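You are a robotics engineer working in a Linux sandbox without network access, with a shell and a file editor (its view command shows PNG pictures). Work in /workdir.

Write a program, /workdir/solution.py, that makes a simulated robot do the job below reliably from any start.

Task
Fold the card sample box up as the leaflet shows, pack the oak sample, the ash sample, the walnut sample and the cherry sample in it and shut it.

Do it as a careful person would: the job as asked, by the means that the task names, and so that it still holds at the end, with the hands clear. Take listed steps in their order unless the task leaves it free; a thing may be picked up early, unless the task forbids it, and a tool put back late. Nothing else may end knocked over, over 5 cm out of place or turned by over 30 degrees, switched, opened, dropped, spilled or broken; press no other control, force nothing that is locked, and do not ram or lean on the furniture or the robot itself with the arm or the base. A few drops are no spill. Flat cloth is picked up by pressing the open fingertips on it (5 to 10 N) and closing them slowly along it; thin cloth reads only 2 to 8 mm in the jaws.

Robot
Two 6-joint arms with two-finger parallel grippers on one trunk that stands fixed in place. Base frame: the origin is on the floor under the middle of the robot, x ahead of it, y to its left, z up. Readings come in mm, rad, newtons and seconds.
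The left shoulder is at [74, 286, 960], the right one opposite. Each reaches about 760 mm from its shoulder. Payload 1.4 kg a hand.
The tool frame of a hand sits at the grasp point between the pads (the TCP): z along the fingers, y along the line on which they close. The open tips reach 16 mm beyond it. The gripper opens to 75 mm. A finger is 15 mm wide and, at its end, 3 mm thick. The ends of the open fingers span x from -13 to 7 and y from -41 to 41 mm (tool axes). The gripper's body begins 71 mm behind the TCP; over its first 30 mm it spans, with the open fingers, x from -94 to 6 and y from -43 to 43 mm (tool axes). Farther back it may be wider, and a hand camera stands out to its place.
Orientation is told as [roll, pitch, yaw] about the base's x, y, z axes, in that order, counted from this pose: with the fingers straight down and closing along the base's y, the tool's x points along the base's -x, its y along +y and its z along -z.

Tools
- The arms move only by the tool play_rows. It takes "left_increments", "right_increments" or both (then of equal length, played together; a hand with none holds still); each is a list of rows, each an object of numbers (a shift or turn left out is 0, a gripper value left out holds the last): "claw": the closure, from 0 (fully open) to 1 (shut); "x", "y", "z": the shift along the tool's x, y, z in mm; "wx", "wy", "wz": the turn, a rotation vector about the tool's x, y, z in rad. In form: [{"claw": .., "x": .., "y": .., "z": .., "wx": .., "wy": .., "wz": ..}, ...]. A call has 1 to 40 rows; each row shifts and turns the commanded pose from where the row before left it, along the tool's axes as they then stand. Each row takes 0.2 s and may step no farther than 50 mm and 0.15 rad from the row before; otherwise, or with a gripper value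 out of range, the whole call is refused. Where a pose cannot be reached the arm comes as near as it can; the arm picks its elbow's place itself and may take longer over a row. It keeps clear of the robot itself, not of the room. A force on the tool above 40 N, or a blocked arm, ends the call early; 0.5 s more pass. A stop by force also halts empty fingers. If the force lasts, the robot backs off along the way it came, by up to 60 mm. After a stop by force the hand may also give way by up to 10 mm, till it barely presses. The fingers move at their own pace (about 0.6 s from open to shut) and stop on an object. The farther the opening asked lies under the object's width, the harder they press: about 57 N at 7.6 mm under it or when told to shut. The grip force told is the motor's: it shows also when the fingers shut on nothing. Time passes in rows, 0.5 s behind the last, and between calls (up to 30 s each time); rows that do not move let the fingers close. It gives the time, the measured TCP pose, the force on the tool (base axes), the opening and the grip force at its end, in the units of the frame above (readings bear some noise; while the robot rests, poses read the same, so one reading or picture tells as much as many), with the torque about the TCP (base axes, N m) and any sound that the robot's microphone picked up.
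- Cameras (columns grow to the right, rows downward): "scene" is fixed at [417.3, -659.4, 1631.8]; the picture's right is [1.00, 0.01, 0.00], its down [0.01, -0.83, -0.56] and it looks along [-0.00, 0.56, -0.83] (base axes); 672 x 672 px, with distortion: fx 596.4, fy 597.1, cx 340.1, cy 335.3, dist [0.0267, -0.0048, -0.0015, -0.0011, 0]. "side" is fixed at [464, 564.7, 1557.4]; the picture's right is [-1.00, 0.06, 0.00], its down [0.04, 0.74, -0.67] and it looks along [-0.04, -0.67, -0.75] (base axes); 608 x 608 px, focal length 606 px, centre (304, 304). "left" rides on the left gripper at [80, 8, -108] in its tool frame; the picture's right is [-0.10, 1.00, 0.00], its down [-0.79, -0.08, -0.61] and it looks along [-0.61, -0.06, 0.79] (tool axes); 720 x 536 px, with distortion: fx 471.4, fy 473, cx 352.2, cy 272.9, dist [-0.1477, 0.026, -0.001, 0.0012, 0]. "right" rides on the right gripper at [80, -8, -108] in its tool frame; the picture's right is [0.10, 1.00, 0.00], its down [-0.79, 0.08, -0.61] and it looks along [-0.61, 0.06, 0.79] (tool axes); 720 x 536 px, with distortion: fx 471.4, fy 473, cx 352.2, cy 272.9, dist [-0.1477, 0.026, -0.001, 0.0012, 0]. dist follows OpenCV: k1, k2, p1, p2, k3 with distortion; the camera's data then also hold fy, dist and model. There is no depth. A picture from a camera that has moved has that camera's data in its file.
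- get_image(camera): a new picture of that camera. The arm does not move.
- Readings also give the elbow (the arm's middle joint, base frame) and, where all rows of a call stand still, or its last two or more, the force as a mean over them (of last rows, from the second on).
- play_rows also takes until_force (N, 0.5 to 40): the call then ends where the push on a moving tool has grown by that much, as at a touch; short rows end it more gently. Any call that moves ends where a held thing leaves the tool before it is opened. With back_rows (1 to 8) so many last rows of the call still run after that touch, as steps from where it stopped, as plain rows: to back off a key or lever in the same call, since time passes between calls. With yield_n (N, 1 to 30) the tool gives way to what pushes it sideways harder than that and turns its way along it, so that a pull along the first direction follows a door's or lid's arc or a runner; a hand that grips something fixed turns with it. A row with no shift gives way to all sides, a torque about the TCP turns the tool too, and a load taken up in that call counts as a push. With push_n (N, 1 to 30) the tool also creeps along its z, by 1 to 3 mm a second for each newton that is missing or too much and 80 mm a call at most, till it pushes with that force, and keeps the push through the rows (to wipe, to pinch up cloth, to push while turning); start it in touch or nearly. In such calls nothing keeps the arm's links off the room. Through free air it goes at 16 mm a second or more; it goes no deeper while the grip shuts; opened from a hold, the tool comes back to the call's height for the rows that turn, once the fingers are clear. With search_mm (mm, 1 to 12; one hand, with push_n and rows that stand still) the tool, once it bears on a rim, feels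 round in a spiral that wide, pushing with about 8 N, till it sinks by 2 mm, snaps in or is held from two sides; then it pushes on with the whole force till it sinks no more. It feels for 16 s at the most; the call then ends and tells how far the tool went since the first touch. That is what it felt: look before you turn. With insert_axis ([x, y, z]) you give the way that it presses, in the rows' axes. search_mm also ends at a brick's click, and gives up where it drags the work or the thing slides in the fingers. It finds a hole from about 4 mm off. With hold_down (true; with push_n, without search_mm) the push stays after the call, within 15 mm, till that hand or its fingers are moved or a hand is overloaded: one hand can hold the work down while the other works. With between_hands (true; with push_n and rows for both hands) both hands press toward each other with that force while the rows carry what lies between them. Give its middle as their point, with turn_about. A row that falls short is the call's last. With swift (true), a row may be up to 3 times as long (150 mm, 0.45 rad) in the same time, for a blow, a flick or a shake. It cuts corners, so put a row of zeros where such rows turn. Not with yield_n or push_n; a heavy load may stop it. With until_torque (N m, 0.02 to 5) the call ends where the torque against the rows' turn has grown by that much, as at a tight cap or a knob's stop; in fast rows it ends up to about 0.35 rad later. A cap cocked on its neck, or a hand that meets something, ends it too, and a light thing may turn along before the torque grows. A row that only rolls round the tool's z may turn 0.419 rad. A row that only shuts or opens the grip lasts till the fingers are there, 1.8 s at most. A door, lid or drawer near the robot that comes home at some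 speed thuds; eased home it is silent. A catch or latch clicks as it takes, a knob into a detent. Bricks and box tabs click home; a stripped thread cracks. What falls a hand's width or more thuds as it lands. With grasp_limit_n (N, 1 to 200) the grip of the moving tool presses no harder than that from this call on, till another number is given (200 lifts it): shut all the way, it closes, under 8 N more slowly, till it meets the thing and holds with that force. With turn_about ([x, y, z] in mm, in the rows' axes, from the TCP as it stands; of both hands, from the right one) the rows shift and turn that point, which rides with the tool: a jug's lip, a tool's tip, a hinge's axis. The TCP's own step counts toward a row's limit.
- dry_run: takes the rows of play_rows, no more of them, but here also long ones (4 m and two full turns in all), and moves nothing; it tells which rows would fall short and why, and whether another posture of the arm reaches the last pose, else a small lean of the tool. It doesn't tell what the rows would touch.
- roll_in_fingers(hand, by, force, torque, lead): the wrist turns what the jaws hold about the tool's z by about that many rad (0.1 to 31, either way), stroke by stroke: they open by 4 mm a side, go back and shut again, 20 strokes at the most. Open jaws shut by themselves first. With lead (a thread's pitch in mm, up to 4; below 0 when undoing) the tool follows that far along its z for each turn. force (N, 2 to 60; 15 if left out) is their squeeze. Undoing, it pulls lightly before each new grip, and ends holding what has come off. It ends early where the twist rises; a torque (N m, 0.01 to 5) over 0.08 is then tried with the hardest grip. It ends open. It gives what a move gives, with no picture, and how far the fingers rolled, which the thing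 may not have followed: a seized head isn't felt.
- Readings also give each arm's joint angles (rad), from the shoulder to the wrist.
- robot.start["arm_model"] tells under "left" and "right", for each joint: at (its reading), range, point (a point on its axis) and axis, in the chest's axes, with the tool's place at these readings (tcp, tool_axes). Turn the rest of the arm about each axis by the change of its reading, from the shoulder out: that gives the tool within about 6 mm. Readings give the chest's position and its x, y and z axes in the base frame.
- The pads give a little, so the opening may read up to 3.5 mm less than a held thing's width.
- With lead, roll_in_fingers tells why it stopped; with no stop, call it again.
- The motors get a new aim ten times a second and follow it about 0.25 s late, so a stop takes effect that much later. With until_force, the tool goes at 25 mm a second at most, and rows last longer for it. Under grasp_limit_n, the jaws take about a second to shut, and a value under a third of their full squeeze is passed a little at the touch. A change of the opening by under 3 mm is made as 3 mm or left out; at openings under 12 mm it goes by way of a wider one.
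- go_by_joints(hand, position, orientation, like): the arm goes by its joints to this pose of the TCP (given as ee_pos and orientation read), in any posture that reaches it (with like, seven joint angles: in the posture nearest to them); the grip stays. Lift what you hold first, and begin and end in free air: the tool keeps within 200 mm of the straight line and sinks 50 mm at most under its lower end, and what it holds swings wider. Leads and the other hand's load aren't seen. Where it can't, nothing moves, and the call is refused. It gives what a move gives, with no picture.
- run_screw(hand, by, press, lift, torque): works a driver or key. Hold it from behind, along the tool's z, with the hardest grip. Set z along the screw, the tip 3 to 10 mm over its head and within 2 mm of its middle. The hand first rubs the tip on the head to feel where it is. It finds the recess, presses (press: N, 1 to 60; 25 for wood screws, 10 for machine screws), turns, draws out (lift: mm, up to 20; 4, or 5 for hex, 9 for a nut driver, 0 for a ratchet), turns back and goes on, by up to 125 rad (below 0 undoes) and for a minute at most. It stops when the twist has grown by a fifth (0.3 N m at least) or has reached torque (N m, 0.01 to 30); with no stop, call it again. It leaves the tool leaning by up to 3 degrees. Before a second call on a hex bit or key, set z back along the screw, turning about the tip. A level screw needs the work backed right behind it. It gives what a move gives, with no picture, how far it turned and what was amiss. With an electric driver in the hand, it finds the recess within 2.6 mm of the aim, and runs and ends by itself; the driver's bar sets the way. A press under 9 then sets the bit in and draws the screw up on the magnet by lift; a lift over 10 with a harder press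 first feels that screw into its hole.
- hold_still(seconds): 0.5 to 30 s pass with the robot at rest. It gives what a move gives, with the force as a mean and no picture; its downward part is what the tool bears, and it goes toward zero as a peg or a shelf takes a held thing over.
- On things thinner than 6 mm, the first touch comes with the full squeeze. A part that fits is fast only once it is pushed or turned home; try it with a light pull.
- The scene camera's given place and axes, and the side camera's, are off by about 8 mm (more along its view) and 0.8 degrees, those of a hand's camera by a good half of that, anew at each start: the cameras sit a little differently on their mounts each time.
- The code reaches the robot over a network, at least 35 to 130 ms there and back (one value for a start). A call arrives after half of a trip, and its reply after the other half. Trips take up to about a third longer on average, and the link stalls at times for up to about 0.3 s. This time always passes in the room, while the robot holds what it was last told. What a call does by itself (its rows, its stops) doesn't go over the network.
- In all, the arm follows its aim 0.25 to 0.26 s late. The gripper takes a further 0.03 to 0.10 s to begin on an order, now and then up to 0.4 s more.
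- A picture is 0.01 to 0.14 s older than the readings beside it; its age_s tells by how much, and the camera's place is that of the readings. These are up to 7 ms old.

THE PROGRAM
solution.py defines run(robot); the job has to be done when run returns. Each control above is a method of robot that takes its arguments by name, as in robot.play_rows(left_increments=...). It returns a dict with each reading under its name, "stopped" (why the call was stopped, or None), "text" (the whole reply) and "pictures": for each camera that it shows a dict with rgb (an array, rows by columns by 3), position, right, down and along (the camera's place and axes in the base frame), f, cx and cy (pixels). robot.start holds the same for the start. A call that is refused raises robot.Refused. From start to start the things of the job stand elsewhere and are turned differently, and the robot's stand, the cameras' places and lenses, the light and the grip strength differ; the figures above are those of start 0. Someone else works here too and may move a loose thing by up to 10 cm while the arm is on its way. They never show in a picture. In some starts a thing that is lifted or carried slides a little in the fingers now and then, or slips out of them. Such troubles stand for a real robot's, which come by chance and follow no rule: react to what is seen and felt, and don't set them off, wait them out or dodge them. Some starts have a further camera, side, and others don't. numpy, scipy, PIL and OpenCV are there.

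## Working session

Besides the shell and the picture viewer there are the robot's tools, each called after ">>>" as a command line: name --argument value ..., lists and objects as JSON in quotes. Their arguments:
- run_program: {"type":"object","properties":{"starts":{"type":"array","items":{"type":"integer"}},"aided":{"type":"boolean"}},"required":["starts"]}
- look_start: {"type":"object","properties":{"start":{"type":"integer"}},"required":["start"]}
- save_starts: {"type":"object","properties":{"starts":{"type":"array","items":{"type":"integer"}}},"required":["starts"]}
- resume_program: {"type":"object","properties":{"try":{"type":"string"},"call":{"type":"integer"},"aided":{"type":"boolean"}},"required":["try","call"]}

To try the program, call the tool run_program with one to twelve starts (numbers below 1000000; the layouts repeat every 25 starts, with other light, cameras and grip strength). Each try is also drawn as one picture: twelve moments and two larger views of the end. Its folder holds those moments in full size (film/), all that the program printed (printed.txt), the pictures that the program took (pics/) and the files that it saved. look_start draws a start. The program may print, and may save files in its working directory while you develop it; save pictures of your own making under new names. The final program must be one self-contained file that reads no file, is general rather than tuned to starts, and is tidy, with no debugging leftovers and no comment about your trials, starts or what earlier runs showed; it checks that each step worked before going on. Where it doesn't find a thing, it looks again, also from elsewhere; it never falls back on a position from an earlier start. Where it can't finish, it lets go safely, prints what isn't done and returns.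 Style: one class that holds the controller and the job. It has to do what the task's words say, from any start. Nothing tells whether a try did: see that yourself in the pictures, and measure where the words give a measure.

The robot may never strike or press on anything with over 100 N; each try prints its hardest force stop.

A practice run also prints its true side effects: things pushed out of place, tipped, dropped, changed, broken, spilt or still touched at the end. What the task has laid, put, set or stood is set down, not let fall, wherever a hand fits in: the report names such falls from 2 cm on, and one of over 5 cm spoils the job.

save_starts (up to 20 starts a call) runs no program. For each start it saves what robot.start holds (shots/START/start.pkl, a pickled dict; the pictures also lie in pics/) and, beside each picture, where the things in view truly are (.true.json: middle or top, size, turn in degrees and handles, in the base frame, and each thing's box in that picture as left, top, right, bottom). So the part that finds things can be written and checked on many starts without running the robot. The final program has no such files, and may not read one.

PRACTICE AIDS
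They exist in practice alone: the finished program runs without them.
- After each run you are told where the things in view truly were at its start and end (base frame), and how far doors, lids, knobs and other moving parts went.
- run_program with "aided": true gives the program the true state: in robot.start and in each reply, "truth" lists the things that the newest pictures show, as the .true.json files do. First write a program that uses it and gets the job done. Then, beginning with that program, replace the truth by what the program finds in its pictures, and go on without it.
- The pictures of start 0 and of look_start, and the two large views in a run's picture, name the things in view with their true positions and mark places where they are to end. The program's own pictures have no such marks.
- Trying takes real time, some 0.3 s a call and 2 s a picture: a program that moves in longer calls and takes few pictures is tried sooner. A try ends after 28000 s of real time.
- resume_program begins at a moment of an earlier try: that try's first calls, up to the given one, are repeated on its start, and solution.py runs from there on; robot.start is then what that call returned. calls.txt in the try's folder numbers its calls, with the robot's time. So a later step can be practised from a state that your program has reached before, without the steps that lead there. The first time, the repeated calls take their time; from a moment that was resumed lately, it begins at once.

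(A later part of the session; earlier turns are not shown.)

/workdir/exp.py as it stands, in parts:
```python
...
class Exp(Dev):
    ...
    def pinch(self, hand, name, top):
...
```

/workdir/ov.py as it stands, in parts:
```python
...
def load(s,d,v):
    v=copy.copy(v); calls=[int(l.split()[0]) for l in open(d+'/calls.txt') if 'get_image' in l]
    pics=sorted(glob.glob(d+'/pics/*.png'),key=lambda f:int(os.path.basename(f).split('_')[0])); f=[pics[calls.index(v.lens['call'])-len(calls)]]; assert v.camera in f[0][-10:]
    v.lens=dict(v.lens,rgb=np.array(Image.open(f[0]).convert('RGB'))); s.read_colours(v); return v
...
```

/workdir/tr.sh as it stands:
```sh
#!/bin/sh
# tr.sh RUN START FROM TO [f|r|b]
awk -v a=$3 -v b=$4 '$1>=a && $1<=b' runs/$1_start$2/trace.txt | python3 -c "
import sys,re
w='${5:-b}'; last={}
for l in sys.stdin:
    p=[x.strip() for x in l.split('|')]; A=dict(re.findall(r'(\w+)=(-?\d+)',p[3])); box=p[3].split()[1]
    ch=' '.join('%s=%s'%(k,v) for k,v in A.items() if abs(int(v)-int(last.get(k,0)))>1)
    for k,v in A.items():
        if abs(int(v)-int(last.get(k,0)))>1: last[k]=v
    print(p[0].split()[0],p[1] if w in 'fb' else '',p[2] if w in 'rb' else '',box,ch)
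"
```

```bash
cd /workdir; cat src/3_sight.py src/5_spot.py src/7_samples.py; cat ov.py
```

```text
    # ------------------------------------------------------------------ pictures

    def photo(self, camera):
        """A new picture with the best known pose of its camera, and maps of what its pixels show."""
        lens = self.robot.get_image(camera=camera)['pictures'][camera]
        view = SimpleNamespace(camera=camera, lens=lens)
        view.told = frame_of([lens['right'], lens['down'], lens['along']], lens['position'])
        if camera in HANDS:
            view.joints = self.read_joints(camera)
            view.torque = self.gravity(camera, view.joints)
            view.mount = invert(self.chain(camera, view.joints)[0]) @ view.told
        view.pose = self.camera_pose(view)
        self.read_colours(view)
        return view

    def camera_pose(self, view, error=None):
        if view.camera not in HANDS:
            return view.told @ self.fixed_cameras[view.camera]
        error = self.arms[view.camera].error if error is None else error
        return self.corrected(view.camera, view.joints, view.torque, error) @ view.mount @ nudge(error[12:18])

    def read_colours(self, view):
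        """Card and table are both brown, but card is yellower, in light and in shade alike."""
        red, green, blue = np.log(cv2.GaussianBlur(view.lens['rgb'].astype(np.float32), (0, 0), 0.9) + 3).transpose(2, 0, 1)
        colour = np.dstack([2 * green - red - blue, red - blue, green])
        if view.camera not in self.table_colour:
            pixels = self.top_down(view, colour, self.grid((450, 0), (130, 520), 6)).reshape(-1, 3)
            brown = pixels[(pixels[:, 1] > 0.3) & (pixels[:, 2] > 3.6)]
            self.table_colour[view.camera] = np.median(brown[brown[:, 0] < np.percentile(brown[:, 0], 15) + 0.11], 0)
        view.colour = colour - self.table_colour[view.camera]
        yellow, warmth, light = view.colour.transpose(2, 0, 1)
        view.brown = np.clip((warmth + 0.3) / 0.15, 0, 1) * np.clip((light + 1.7) / 0.4, 0, 1)
        view.card = view.brown * np.clip((yellow - 0.095) / 0.08, -1, 1)

    @staticmethod
    def project(view, points, pose=None):
        lens = view.lens
        x, y, z = np.moveaxis(carry(invert(view.pose if pose is None else pose), points), -1, 0)
        x, y = x / np.maximum(z, 1), y / np.maximum(z, 1)
        k1, k2, p1, p2, k3 = lens.get('dist', np.zeros(5))
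        r2 = np.minimum(x * x + y * y, 2)
        scale = 1 + r2 * (k1 + r2 * (k2 + r2 * k3))
        column = x * scale + 2 * p1 * x * y + p2 * (r2 + 2 * x * x)
        row = y * scale + 2 * p2 * x * y + p1 * (r2 + 2 * y * y)
        return np.stack([lens['f'] * column + lens['cx'], lens.get('fy', lens['f']) * row + lens['cy']], -1)

    @staticmethod
    def grid(centre, reach, step, height=0):
        """Points of a level plane over the table, x along the rows and y along the columns."""
        x, y = (middle + step * np.arange(-(half // step), half // step + 1) for middle, half in zip(centre, reach))
        return np.stack(np.meshgrid(x, y, [TABLE + height], indexing='ij'), -1)[:, :, 0]

    def top_down(self, view, image, grid):
        pixels = self.project(view, grid).astype(np.float32)
        return cv2.remap(image.astype(np.float32), pixels[..., 0], pixels[..., 1], cv2.INTER_LINEAR)

    # ------------------------------------------------------------------ seeing the box

    def box_frame(self, place=None):
        """The box frame for a place (x, y, heading of the lid); it is left-handed with the lid on the right."""
        x, y, lid = self.place if place is None else place
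        return frame(np.c_[self.mirror * heading(lid - 90), heading(lid), UP], (x, y, TABLE))

    def posed(self, place, angles):
        box = self.box_frame(place)
        return {name: box @ panel for name, panel in panel_frames(angles).items()}

    def locate(self, views, centre, reach, headings):
        """Search the table for the box's silhouette; give the best place and how much of it is borne out."""
        step, half = 4, 360
        grid = self.grid(centre, np.add(reach, half), step)
        maps = [self.top_down(view, view.card, grid) for view in views]
        best = (-np.inf, None)
        for lid in headings:
            panels, score, area = self.posed((*centre, lid), self.angles), 0, 0
            for view, card in zip(views, maps):
                eye, shape = view.pose[:3, 3], np.zeros((2 * half // step + 1,) * 2, np.uint8)
                for name, pose in panels.items():
                    rays = carry(pose, SLABS[name].corners) - eye
                    shadow = eye + rays * (TABLE - eye[2]) / np.minimum(rays[:, 2:], -20)
                    cells = ((shadow[:, :2] - centre + half) / step)[:, ::-1]
                    cv2.fillConvexPoly(shape, cv2.convexHull(np.int32(cells * 16)), 1, shift=4)
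                border = cv2.dilate(shape, np.ones((7, 7))) - shape
                score = score + cv2.matchTemplate(card, np.float32(shape) - border, cv2.TM_CCORR)
                area += shape.sum() + border.sum()
            row, column = np.unravel_index(score.argmax(), score.shape)
            if score.max() / area > best[0]:
                best = score.max() / area, np.r_[grid[row + half // step, column + half // step, :2], lid]
        return best[1], best[0]

    @staticmethod
    def first_hits(panels, eye, rays, owners):
        """How far each ray goes till it meets a panel other than its own."""
        nearest = np.full(len(rays), np.inf)
        for index, (name, pose) in enumerate(panels.items()):
            planes = SLABS[name].planes
            slope = rays @ (pose[:3, :3] @ planes[:, :3].T) + 1e-9
            reach = -(planes[:, :3] @ carry(invert(pose), eye) + planes[:, 3]) / slope
            enter, leave = np.where(slope < 0, reach, 0).max(1), np.where(slope > 0, reach, np.inf).min(1)
            nearest = np.where((enter < leave) & (owners != index), np.minimum(nearest, enter), nearest)
        return nearest

    def contours(self, view, panels, names):
        """Points on the rims of these panels that the view shows, against other card or against the room.

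        A cut face that is turned from the light looks dark, so there the rim ends with the broad face.
        """
        eye, parts = view.pose[:3, 3], []
        for index, (name, pose) in enumerate(panels.items()):
            if name in names:
                local, normals = SLABS[name].points.copy(), SLABS[name].normals
                to_eye = unit(carry(invert(pose), eye) - local)
                face, cut = np.sign(to_eye[:, 2]), (to_eye * normals).sum(1)
                lit = (cut > 0) & (normals @ pose[2, :3] > face * pose[2, 2] - 0.3)
                local[:, 2] = CARD * ((face > 0) ^ lit)
                outward = unit(np.cross(np.cross(UP, normals), to_eye))
                outward *= np.sign((outward * (normals - UP * (face * cut)[:, None])).sum(1))[:, None]
                parts.append((np.full(len(local), index), local, carry(pose, local), outward @ pose[:3, :3].T,
                              CARD * np.maximum(cut, 0) * ~lit))
        owners, local, points, outward, dark = map(np.concatenate, zip(*parts))
        rays = unit(np.r_[points + 4.5 * outward, points - outward] - eye)
        outside, inside = self.first_hits(panels, eye, rays, np.tile(owners, 2)).reshape(2, -1) - size(points - eye)
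        pixels = self.project(view, points)
        across = self.project(view, points + outward) - pixels
        seen = (outside > 12) & (inside > -5) & (pixels > 4).all(1) & (pixels < np.subtract(view.card.shape[::-1], 5)).all(1)
        seen &= unit(points - eye) @ view.pose[:3, 2] > 0.7
        return SimpleNamespace(owners=owners[seen], local=local[seen], pixels=pixels[seen], normals=unit(across[seen]),
                               dark=(across * dark[:, None])[seen], outer=np.isinf(outside[seen]))

    @staticmethod
    def find_edges(view, rim, reach):
        """Across each contour point, the offset (px) and the strength (0 to 1) of the best edge within reach."""
        spacing = max(0.5, reach / 30)
        offsets = spacing * np.arange(-int(reach / spacing) - 8, int(reach / spacing) + 9)
        lines = rim.pixels[:, None] + offsets[:, None] * rim.normals[:, None]
        card, beyond, yellow, light = (
            map_coordinates(image, [at[..., 1], at[..., 0]], order=1, mode='nearest') for image, at in (
                (view.card, lines), (view.card, lines + rim.dark[:, None]),
                (view.colour[..., 0], lines), (view.colour[..., 2], lines)))
        inner, outer = np.roll(uniform_filter1d(card, 7), 5, 1), np.roll(uniform_filter1d(beyond, 7), -5, 1)
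        glow = np.exp(light)
        fall = -gaussian_filter1d(yellow * glow, 1.5, order=1) * 36 * (inner > 0.3) * (outer < 0.3)
        shade = abs(gaussian_filter1d(light, 1.5, order=1)) * 9 * (np.minimum(inner, outer) > 0.1)
        glow = np.median(glow[:, :len(offsets) // 2], 1)[:, None]
        strength = np.where(rim.outer[:, None], fall / glow, shade)[:, 7:-7]
        rated = np.tanh(strength) * (1 - 0.4 * abs(offsets[7:-7]) / reach)
        peaks = (strength[:, 1:-1] >= strength[:, :-2]) & (strength[:, 1:-1] >= strength[:, 2:])
        rows, best = np.arange(len(lines)), (rated[:, 1:-1] * peaks).argmax(1)
        before, top, after = (strength[rows, best + shift] for shift in range(3))
        fine = np.clip((before - after) / (2 * (before - 2 * top + after) - 1e-9), -0.5, 0.5)
        return offsets[8:-8][best] + spacing * fine, np.clip(top, 0, 1) * peaks[rows, best]

    def fit(self, views, reaches, place_spread, camera_spread, hinges=(), names=PANELS):
        """Fit the box's place, these hinges and the views' poses to the edges, searching ever nearer.

        Gives the share of the outline that the pictures bear out, and how sure the last view's pose is.
        """
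        hinges, poses = list(hinges), [view.pose for view in views]
        start = np.r_[self.place, [self.angles[name] for name in hinges]]
        spread = np.concatenate([place_spread, [6] * len(hinges)] + [camera_spread(view) for view in views])
        change, count = np.zeros(len(spread)), len(start)

        def model(change):
            values = start + change[:count]
            return self.posed(values[:3], {**self.angles, **dict(zip(hinges, values[3:]))})

        for reach in reaches:
            panels = model(change)
            varied = [np.array(list(model(change + 0.01 * row).values())) for row in np.eye(len(change))[:count]]
            slopes, offsets, weights, outer = [], [], [], []
            for index, view in enumerate(views):
                rim = self.contours(view, panels, names)
                offset, strength = self.find_edges(view, rim, reach)
                points = [np.einsum('nij,nj->ni', frames[rim.owners, :3, :3], rim.local) + frames[rim.owners, :3, 3]
                          for frames in varied + [np.array(list(panels.values()))]]
                moved = [(self.project(view, points[i]) - rim.pixels) / 0.01 for i in range(count)]
                moved += [np.zeros_like(rim.pixels)] * 6 * index
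                moved += [(self.project(view, points[-1], view.pose @ nudge(1e-4 * row)) - rim.pixels) / 1e-4
                          for row in np.eye(6)]
                moved += [np.zeros_like(rim.pixels)] * 6 * (len(views) - 1 - index)
                slopes.append((np.array(moved) * rim.normals).sum(-1).T)
                offsets.append(offset)
                weights.append(strength * (strength > 0.3) * np.where(rim.outer, 1, 0.3))
                outer.append(rim.outer & (abs(view.card[tuple(np.int32(rim.pixels[:, ::-1] - 3 * rim.normals[:, ::-1]).T)]) > 0.4))
            slope, offset, weight, outer = map(np.concatenate, (slopes, offsets, weights, outer))
            prior, step = (max(reach, 2) / 2 / spread) ** 2, np.zeros(len(change))
            for sharpness in np.linspace(1, 4, 8):
                trust = weight / (1 + (sharpness * (offset - slope @ step) / max(reach, 4)) ** 2) ** 2
                information = (slope.T * trust) @ slope + np.diag(prior)
                step = np.linalg.solve(information, (slope.T * trust) @ offset - prior * change)
            change += step
            for index, view in enumerate(views):
                view.pose = poses[index] @ nudge(change[count + 6 * index:][:6])
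        self.place = (start + change[:count])[:3]
        self.angles.update(zip(hinges, (start + change[:count])[3:]))
        agreeing = outer & (weight > 0) & (abs(offset - slope @ step) < 1.5)
        return agreeing.sum() / max(outer.sum(), 60), np.linalg.inv(information)[-6:, -6:]


    # ------------------------------------------------------------------ seeing the samples

    def match_sample(self, view, wood, centre, reach, step, headings, height):
        """Match a drawing of a sample to a view; give the best score and place (x, y, heading of its label)."""
        picture = self.top_down(view, view.colour * COLOUR_WEIGHTS, self.grid(centre, [reach + 42] * 2, step, height))
        cells, places = self.grid((0, 0), (42, 42), step)[..., :2], self.grid(centre, (reach, reach), step)
        slant = (view.pose[:2, 3] - centre) * SAMPLE[2] / (view.pose[2, 3] - TABLE)
        tint = (cv2.medianBlur(picture, 5) / COLOUR_WEIGHTS)[42 // step:-(42 // step), 42 // step:-(42 // step)]
        alike = (abs(tint - WOODS[wood]) < (0.08, 0.16, 0.9)).all(-1)
        for other, place in self.samples.items():
            alike &= (other == wood) | (size(places[..., :2] - place[:2]) > 35)
        best = (-1, None)
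        for angle in headings:
            axes = np.array([heading(angle)[:2], heading(angle + 90)[:2]]).T

            def patch(middle, sides):
                depth = (np.divide(sides, 2) - abs((cells - middle) @ axes)).min(-1, keepdims=True)
                return np.clip(depth / max(step, 2) + 0.5, 0, 1)

            face, label = patch(0, SAMPLE[:2]), patch(LABEL[0] * axes[:, 0], LABEL[1:])
            block = np.max([face, patch(slant / 2, SAMPLE[:2]), patch(slant, SAMPLE[:2])], 0)
            drawing = (block - label) * WOODS[wood] + label * LABEL_COLOUR + (block - face) * (0, 0, -0.5)
            score = cv2.matchTemplate(picture, np.float32(drawing * COLOUR_WEIGHTS), cv2.TM_CCOEFF_NORMED) * alike
            cell = np.unravel_index(score.argmax(), score.shape)
            if score[cell] > best[0]:
                best = score[cell], np.r_[places[cell][:2], angle]
        return best

    def spot(self, view, wood, centre, reach=126, height=SAMPLE[2]):
        """Search a view for a sample around this place, first coarsely and then finely."""
        score, place = self.match_sample(view, wood, centre, reach, 3, range(0, 360, 15), height)
        for step, turns in ((2, range(-12, 13, 4)), (1, range(-3, 4))):
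            if score > 0.45:
                score, place = self.match_sample(view, wood, place[:2], 4 * step, step, place[2] + turns, height)
        return score, place

    # ------------------------------------------------------------------ handling the samples

    @staticmethod
    def grasp(place, turn, lean, height=0, gap=None):
        """The jaws around a sample, the camera side `turn` from its label, the fingers leaning away from that."""
        side = heading(place[2] + turn)
        point = np.r_[place[:2], TABLE + 3.5 + 6 * sin(lean) + height]
        return Way(tool_pose(point, -UP * cos(lean) - side * sin(lean), side), gap)

    def choose_grasp(self, hand, place, turns, leans):
        to_shoulder = self.arms[hand].points[0] - np.r_[place[:2], TABLE]
        for lean in leans:
            for turn in sorted(turns, key=lambda turn: -heading(place[2] + turn) @ to_shoulder):
                if self.reaches(hand, self.grasp(place, turn, lean), 2):
                    return turn, lean
        return None

    def hover(self, hand, wood, turns, leans):
        """Go over a sample and follow it until it lies where it is expected; give the grasp, if one reaches."""
        for _ in range(4):
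            expected = self.samples[wood]
            grasp = self.choose_grasp(hand, expected, turns, leans)
            if grasp is None:
                break
            self.travel(hand, self.grasp(expected, *grasp, 80, 75))
            score, place = self.spot(self.photo(hand), wood, expected[:2])
            if score < 0.74:
                self.find_samples([wood])
                continue
            self.samples[wood] = place
            if size(place[:2] - expected[:2]) < 20 and abs(wrap(place[2] - expected[2])) < 15:
                return grasp
        return None

    def transfer(self, hand, wood, grasp, goal, floor=0):
        """Take a sample and set it down with the camera side as `goal` says; tell whether it got there."""
        place, (turn, lean) = self.samples[wood], grasp
        width, goal = SAMPLE[0 if turn % 180 else 1], goal - (0, 0, turn)

        def grips():
            return abs(self.read_gap(hand) - width) < 6

        self.move({hand: self.grasp(place, *grasp, 28, 75)})
        self.servo({hand: self.grasp(place, *grasp, 0, 75)}, step=14)
        self.move({hand: [self.grasp(place, *grasp, 0, 0)] * 6}, grasp_limit_n=200)
        self.way_back[hand] = self.grasp(place, *grasp)
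        if grips():
            self.move({hand: self.grasp(place, *grasp, 35)}, step=12)
        if grips():
            self.travel(hand, self.grasp(goal, *grasp, floor + 28))
        if not grips():
            raise RuntimeError(f'the {wood} sample is not in the jaws')
        self.servo({hand: self.grasp(goal, *grasp, floor + 24)})
        self.servo({hand: self.grasp(goal, *grasp, floor)}, step=8, settle=1)
        arrived, gap = grips(), width + (6 if floor else 16)
        del self.way_back[hand]
        self.move({hand: [self.grasp(goal, *grasp, floor, gap)] * 3 + [self.grasp(goal, *grasp, 75, gap)]})
        self.samples[wood] = np.r_[goal[:2], wrap(goal[2])]
        return arrived

    def room_at(self, point, places):
        """How far a point is from the ground that the box covers on its way through these places."""
        hull = cv2.convexHull(np.float32(np.concatenate([self.corners(place)[:, :2] for place in places])))
        return -cv2.pointPolygonTest(hull, tuple(map(float, point[:2])), True)

    def sweep(self):
        return [self.toward_home(part) for part in (0, 0.5, 1)]

    def set_aside(self, hand, wood):
        """Move a sample to a free spot near this hand's shoulder, clear of the box and of its working place."""
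        grasp = self.hover(hand, wood, (0, 90, 180, 270), range(6, 43, 6))
        if grasp is None:
            raise RuntimeError(f'the {wood} sample is out of reach')
        shoulder, sweep = self.arms[hand].points[0], self.sweep()
        others = np.array([place[:2] for other, place in self.samples.items() if other != wood])
        middle = np.array([420, 1.3 * shoulder[1]])
        for spot in sorted(self.grid(middle, (90, 120), 15)[..., :2].reshape(-1, 2), key=lambda spot: size(spot - middle)):
            goal = np.r_[spot, np.degrees(np.arctan2(*(shoulder[:2] - spot)[::-1]))]
            if (spot[0] > self.table_edge + 55 and size(others - spot).min() > 100 and self.room_at(spot, sweep) > 75
                    and self.reaches(hand, self.grasp(goal, 0, grasp[1]), 2)):
                self.transfer(hand, wood, grasp, goal)
                return
        raise RuntimeError(f'there is no free spot for the {wood} sample')

    def hand_for(self, wood):
        """Each hand sees to the two samples on its own side."""
        return 'left' if sorted(self.samples, key=lambda other: self.samples[other][1]).index(wood) > 1 else 'right'

    def make_room(self, wood):
        hand = self.hand_for(wood)

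        def clear():
            place = self.samples[wood]
            return self.room_at(place, self.sweep()) > 45 and self.room_at(place, [self.home]) > 65

        def check():
            self.find_samples([wood])

        self.step(f'moving the {wood} sample out of the way', clear, lambda _: self.set_aside(hand, wood), check)

    def pack(self, hand, wood, u):
        """Set a sample on the floor of the box, its long side across, in this hand's half."""
        v, lean = (-23, 8) if hand == self.front else (30, 21)

        def slot():
            return np.r_[carry(self.box_frame(), (u, v, 0))[:2], self.place[2] + 90 * self.mirror]

        def put_in(_):
            grasp = self.hover(hand, wood, (0, 180), [lean])
            if grasp is None:
                self.set_aside(hand, wood)
            else:
                self.transfer(hand, wood, grasp, slot(), CARD)

        def check():
            if size(self.samples[wood][:2] - slot()[:2]) < 10:
                score, place = self.spot(self.photo(hand), wood, slot()[:2], 18, CARD + SAMPLE[2])
                print('in box', wood, score, place - slot() if place is not None else None)
                self.packed.add(wood)
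            else:
                self.find_samples([wood])
            self.look()

        self.step(f'packing the {wood} sample', lambda: wood in self.packed, put_in, check, tries=6)
"""helpers: load saved light views, draw overlays"""
import glob,pickle,sys,numpy as np,cv2
from wrap import *
from PIL import Image
def load(s,d,v):
    v=copy.copy(v); calls=[int(l.split()[0]) for l in open(d+'/calls.txt') if 'get_image' in l]
    pics=sorted(glob.glob(d+'/pics/*.png'),key=lambda f:int(os.path.basename(f).split('_')[0])); f=[pics[calls.index(v.lens['call'])-len(calls)]]; assert v.camera in f[0][-10:]
    v.lens=dict(v.lens,rgb=np.array(Image.open(f[0]).convert('RGB'))); s.read_colours(v); return v
def draw(s,v,place,angles,col=(0,255,0),im=None,k=1):
    im=cv2.resize(np.ascontiguousarray(v.lens['rgb']),None,fx=k,fy=k,interpolation=cv2.INTER_CUBIC) if im is None else im
    r=s.contours(v,s.posed(place,angles),PANELS)
    for p,o in zip(r.pixels,r.outer): cv2.circle(im,tuple(np.int32(((p+.5)*k-.5)*16)),14,col if o else (255,0,255),-1,cv2.LINE_AA,4)
    return im
def save(ims,cols=2,f='v/a.png'):
    h=max(i.shape[0] for i in ims); w=max(i.shape[1] for i in ims); ims=[np.pad(i,((0,h-i.shape[0]),(0,w-i.shape[1]),(0,0))) for i in ims]
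    ims+=[ims[0]*0]*(-len(ims)%cols); Image.fromarray(np.vstack([np.hstack(ims[i:i+cols]) for i in range(0,len(ims),cols)])).save(f)
```

```bash
cd /workdir; ./tr.sh 060 19 360 376 r | cut -c1-130; sed -n '373,375p' runs/060_start19/calls.txt | cut -c1-300; cat fk.py | head -30; cat fkall.sh
```

```text
360  p[0,242,63] e[2,0,-1] F[1,0,-1] w[0,0,0] g74/0 [0,0,0] wt=8 iw=36 Fw=18 Nw=22
361  p[0,242,11] e[1,1,0] F[0,0,-2] w[0,0,0] g74/0 [0,0,0] 
362  p[0,280,1] e[0,2,1] F[0,0,-9] w[0,0,-8] g74/0 [0,0,0] 
363  p[0,255,2] e[-3,2,-1] F[-1,1,-29] w[0,0,-27] g74/0 [0,0,0] 
364  p[0,254,2] e[-2,1,1] F[-1,0,-30] w[0,0,-27] g64/21 [0,2,0] 
365  p[0,254,2] e[-3,1,2] F[-1,-9,-30] w[0,-8,-27] g64/21 [0,2,0] 
366  p[0,242,3] e[-2,1,1] F[-1,-8,-30] w[0,-8,-27] g64/20 [0,2,0] flap=3
367  p[0,242,3] e[-2,1,1] F[-1,-7,-30] w[0,-7,-27] g63/20 [0,2,0] flap=9
368  p[0,242,3] e[-2,2,1] F[-1,-5,-29] w[0,-6,-27] g63/18 [0,2,0] flap=12
369  p[0,242,3] e[-2,2,1] F[-1,-4,-29] w[0,-4,-27] g63/20 [0,2,0] flap=17
370  p[0,242,3] e[-2,2,1] F[-1,-3,-29] w[0,-3,-27] g62/17 [0,2,0] flap=22
371  p[0,242,3] e[-1,2,2] F[-1,-1,-30] w[0,-2,-27] g62/19 [0,2,0] flap=26
372  p[0,242,3] e[-2,5,1] F[-1,0,-29] w[0,-1,-27] g56/14 [0,2,0] flap=29
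373  p[0,242,3] e[-2,9,0] F[-1,0,-28] w[0,0,-27] g48/12 [0,1,0] 
374  p[0,242,93] e[1,22,-91] F[-7,-5,-10] w[0,0,0] g75/0 [-1,-6,0] flap=11
375  p[-2,271,115] e[-3,-13,-74] F[3,-6,34] w[0,0,0] g75/0 [-1,-12,0] 
376  p[-2,271,115] e[-3,-12,-74] F[3,-6,34] w[0,0,0] g75/0 [-1,-12,0] 
373 702.0 s play_rows
374 704.4 s play_rows
375 706.4 s play_rows
"""offline dry run of final.py on a layout: reach, row limits, clearances"""
import sys,pickle,lib,model,geo0
from wrap import *
from scipy.spatial import ConvexHull
class Refused(Exception): pass
class Fake:
    Refused=Refused
    def __init__(s,i):
        s.start=pickle.load(open(f'/workdir/shots/{i}/start.pkl','rb')); s.start['truth']=list(geo0.truth(i).values())
        s.K={h:lib.Kin(s.start,h) for h in HANDS}; s.q={h:np.array(s.start[h+'_joint angles'])[JOINTS] for h in s.K}; s.cmd={h:s.K[h].fk(s.q[h]) for h in s.K}; s.gap={h:75. for h in s.K}
    def read(s):
        r=dict(stopped=None,pictures={},text='')
        for h in s.K:
            T=s.K[h].fk(s.q[h]); r.update({h+'_ee_pos':T[:3,3],h+'_orientation':lib.R2rpy(T[:3,:3]),h+'_joint angles':np.insert(s.q[h],2,0),h+'_finger_gap':s.gap[h],h+'_grasp_force':0})
        return r
    def go_by_joints(s,**k): return s.read()
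    def hold_still(s,**k): return s.read()
    def play_rows(s,**kw):
        for h in s.K:
            rows=kw.get(h+'_increments',[]); assert len(rows)<=40
            for w in rows:
                p=[w.get(k,0) for k in 'xyz']; a=[w.get('w'+k,0) for k in 'xyz']
                if size(p)>50 or size(a)>.15: print('   ROW too long',h,size(p),size(a))
                s.cmd[h]=s.cmd[h]@frame(rotation(a),p); s.q[h],e=s.K[h].ik(s.cmd[h],s.q[h])
                if e>2: print('   IK',h,e)
                if 'claw' in w: s.gap[h]=75*(1-w['claw'])
        return s.read()
EDGE={0:240,12:262}
class F(Dev):
    fake=True; worst={}; width=None; k=0; free=False
# fkall.sh STOP layouts...   (offline dry runs)
stop=$1; shift
printf '%s\n' "$@" | xargs -P2 -I{} sh -c "python3 /workdir/fk.py {} \$(python3 -c 'import json;print(json.load(open(\"/workdir/v/edges.json\"))[{}])') 0 $stop > /tmp/fk{}.txt 2>&1"
for i in "$@"; do grep -v "^in box\|^edge" /tmp/fk$i.txt | head -${N:-14} | cut -c1-200; done
```

```bash
cd /workdir; sed -n '30,80p' fk.py; cat > t9.py <<'E'
import pickle,sys
from wrap import *
import exp
o=pickle.load(open('runs/060_start19/ck_0359.pkl','rb')); s=exp.Exp.__new__(exp.Exp); s.__dict__.update(o); s.st=19; s.n=8
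np.set_printoptions(precision=2)
print(s.arms['left'].limits, s.arms['left'].error[:6])
class R:
    def play_rows(_,**k):
        a=s.arms['left']; print(len(k['left_increments']),a.sent_joints,a.sent_pose[:3,3].round()); return dict(s.reading,stopped=None)
s.robot=R(); s.true_angles=lambda:s.angles
s.pinch('left','flap',32)
E
python3 t9.py
```

```text
    fake=True; worst={}; width=None; k=0; free=False
    def true_pose(s,h): return s.arms[h].way.pose if hasattr(s.arms[h],'way') else super().true_pose(h)
    def read_gap(s,h): return s.width or super().read_gap(h)
    def photo(s,c): return SimpleNamespace(camera=c)
    def find_blank(s):
        s.look_out(LOOKOUTS[0])
        if not s.sightings: s.place=s.true_place()
    def register(s,v): return None if v.camera not in HANDS else 1
    def photo(s,c): return SimpleNamespace(camera=c,pose=np.eye(4))
    def calibrate(s): pass
    def survey(s):
        super().survey()
        if s.x0: s.home[0]=s.x0
    def find_table_edge(s): return s.edge
    def find_samples(s,woods):
        s.look_out(LOOKOUTS[0])
        for w in woods: s.samples.setdefault(w,s.true_sample(w))
    def spot(s,v,w,*a): return .9,s.samples[w]
    def verify(s,*a): return True
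    def transfer(s,h,w,g,goal,floor=0):
        s.width=58 if g[0]%180 else 44; print('  ',h,w,I(s.samples[w]),g,'->',I(goal)); r=super().transfer(h,w,g,goal,floor); s.width=None; return r
    def track(s,views,hinges,*a):
        R={'pinch':{n:18 for n in HINGES},'fold_side':{n:85 for n in HINGES},'fold_ear':{n:84 for n in HINGES},'right_side':{n:86 for n in HINGES},'raise_front':dict(zip(ROLL,(53,7,74))),'lock_front':dict(zip(ROLL,(90,90,90))),'fold_wing':{n:95 for n in HINGES},'fold_flap':{'flap':57},'break_back':{'back wall':12},'raise_back':{'back wall':35},'shut':{'back wall':88,'lid':93}}
        for n in hinges: s.angles[n]=R[s.act].get(n,s.angles[n])
        if s.act=='fold_ear': s.angles[hinges[0].split()[0]+' side']=78
        if s.worst: print(s.doing,s.worst); s.worst={}
    def travel(s,*a): s.free=True; super().travel(*a); s.free=False
    def solve(s,h,w,*a,**k):
        r=super().solve(h,w,*a,**k); return r
    def aim(s,ways):
        r=super().aim(ways); s.k+=1; K=s.robot.r.K; o=[]
        for h,w in ways.items():
            T=s.corrected(h,s.arms[h].wanted,s.gravity(h,s.arms[h].wanted)-.7*STIFFNESS*(r[h][0]-s.arms[h].wanted),s.arms[h].error); l=np.degrees(size(difference(T,w.pose)[3:]))
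            if l>(16 if s.free or tip_of(w)[2]>800 else 3): o.append((h[0]+' lean',-l,round(tip_of(w)[2]-740)))
            if w.gap is not None: s.robot.r.gap[h]=w.gap
        if s.k%2==0 or not s.free:
            g=s.robot.r.gap; qc={h:r[h][0] if h in r else s.arms[h].sent_joints for h in HANDS}
            A={h:model.arm(K[h],s.arms[h].wanted,h,g[h]) for h in HANDS}; C={h:model.arm(K[h],qc[h],h,g[h]) for h in HANDS}
            for n,X,m in(('arms',A,22),('cmd',C,30)):
                x=model.dist(X['left'],X['right'],m)
                if x[0]<m: o.append((n,x[0],x[1:]))
            for h in ways:
                x=model.dist(C[h][:-2],[model.boxpts((-100,-470,780),(140,470,830))],42)
                if x[0]<42: o.append((h[0]+' plate',x[0],x[1]))
                z=min((a[:,2].min()-740,i) for i,a in enumerate(A[h]) if i not in(0,5))
                if z[0]<8: o.append((h[0]+' table',*z))
                if s.free:
                    P=s.posed(s.place,s.angles); x=model.dist(A[h][:16],[carry(p,SLABS[n].corners) for n,p in P.items()],12)
                    if x[0]<12: o.append((h[0]+' box',x[0],list(P)[x[2]]))
        for k,v,i in o:
            if k not in s.worst or v<s.worst[k][0]: s.worst[k]=(round(v),i,s.act,I(carry(invert(s.box_frame()),tip_of(next(iter(ways.values()))))))
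[[-2.58 -1.54  0.03 -1.54  0.03 -2.06]
 [ 3.02  2.06  3.05  1.54  3.11  2.06]] [-0.   -0.    0.   -0.04  0.    0.02]
15 [0.32 0.58 1.77 0.81 1.53 0.39] [373. 173. 813.]
3 [0.32 0.7  1.84 0.64 1.53 0.39] [366. 174. 758.]
6 [0.32 0.73 1.86 0.6  1.56 0.38] [362. 180. 742.]
10 [0.32 0.83 1.9  0.53 1.68 0.38] [344. 207. 703.]
6 [0.34 0.84 1.87 0.55 1.67 0.39] [347. 198. 705.]
11 [0.37 0.83 1.86 0.45 1.5  0.43] [366. 149. 707.]
2 [0.39 0.84 1.83 0.5  1.57 0.45] [362. 155. 707.]
2 [0.4  0.85 1.81 0.54 1.61 0.47] [363. 156. 707.]
2 [0.42 0.86 1.78 0.57 1.65 0.49] [363. 157. 707.]
2 [0.43 0.88 1.75 0.61 1.69 0.51] [363. 158. 707.]
2 [0.45 0.9  1.72 0.64 1.73 0.53] [364. 159. 707.]
2 [0.46 0.92 1.69 0.68 1.77 0.55] [364. 160. 707.]
2 [0.47 0.94 1.65 0.72 1.81 0.58] [364. 161. 707.]
2 [0.49 0.96 1.62 0.76 1.84 0.6 ] [365. 162. 706.]
  P D flap from 0 0/41 0:0.0/41 0:0.0/41 0:0.0/41 0:0.0/41 0:0.0/41 0:0.0/41 0:0.0/41 0:0.0/41
16 [0.32 0.5  1.73 0.91 1.51 0.37] [370. 171. 850.]
```

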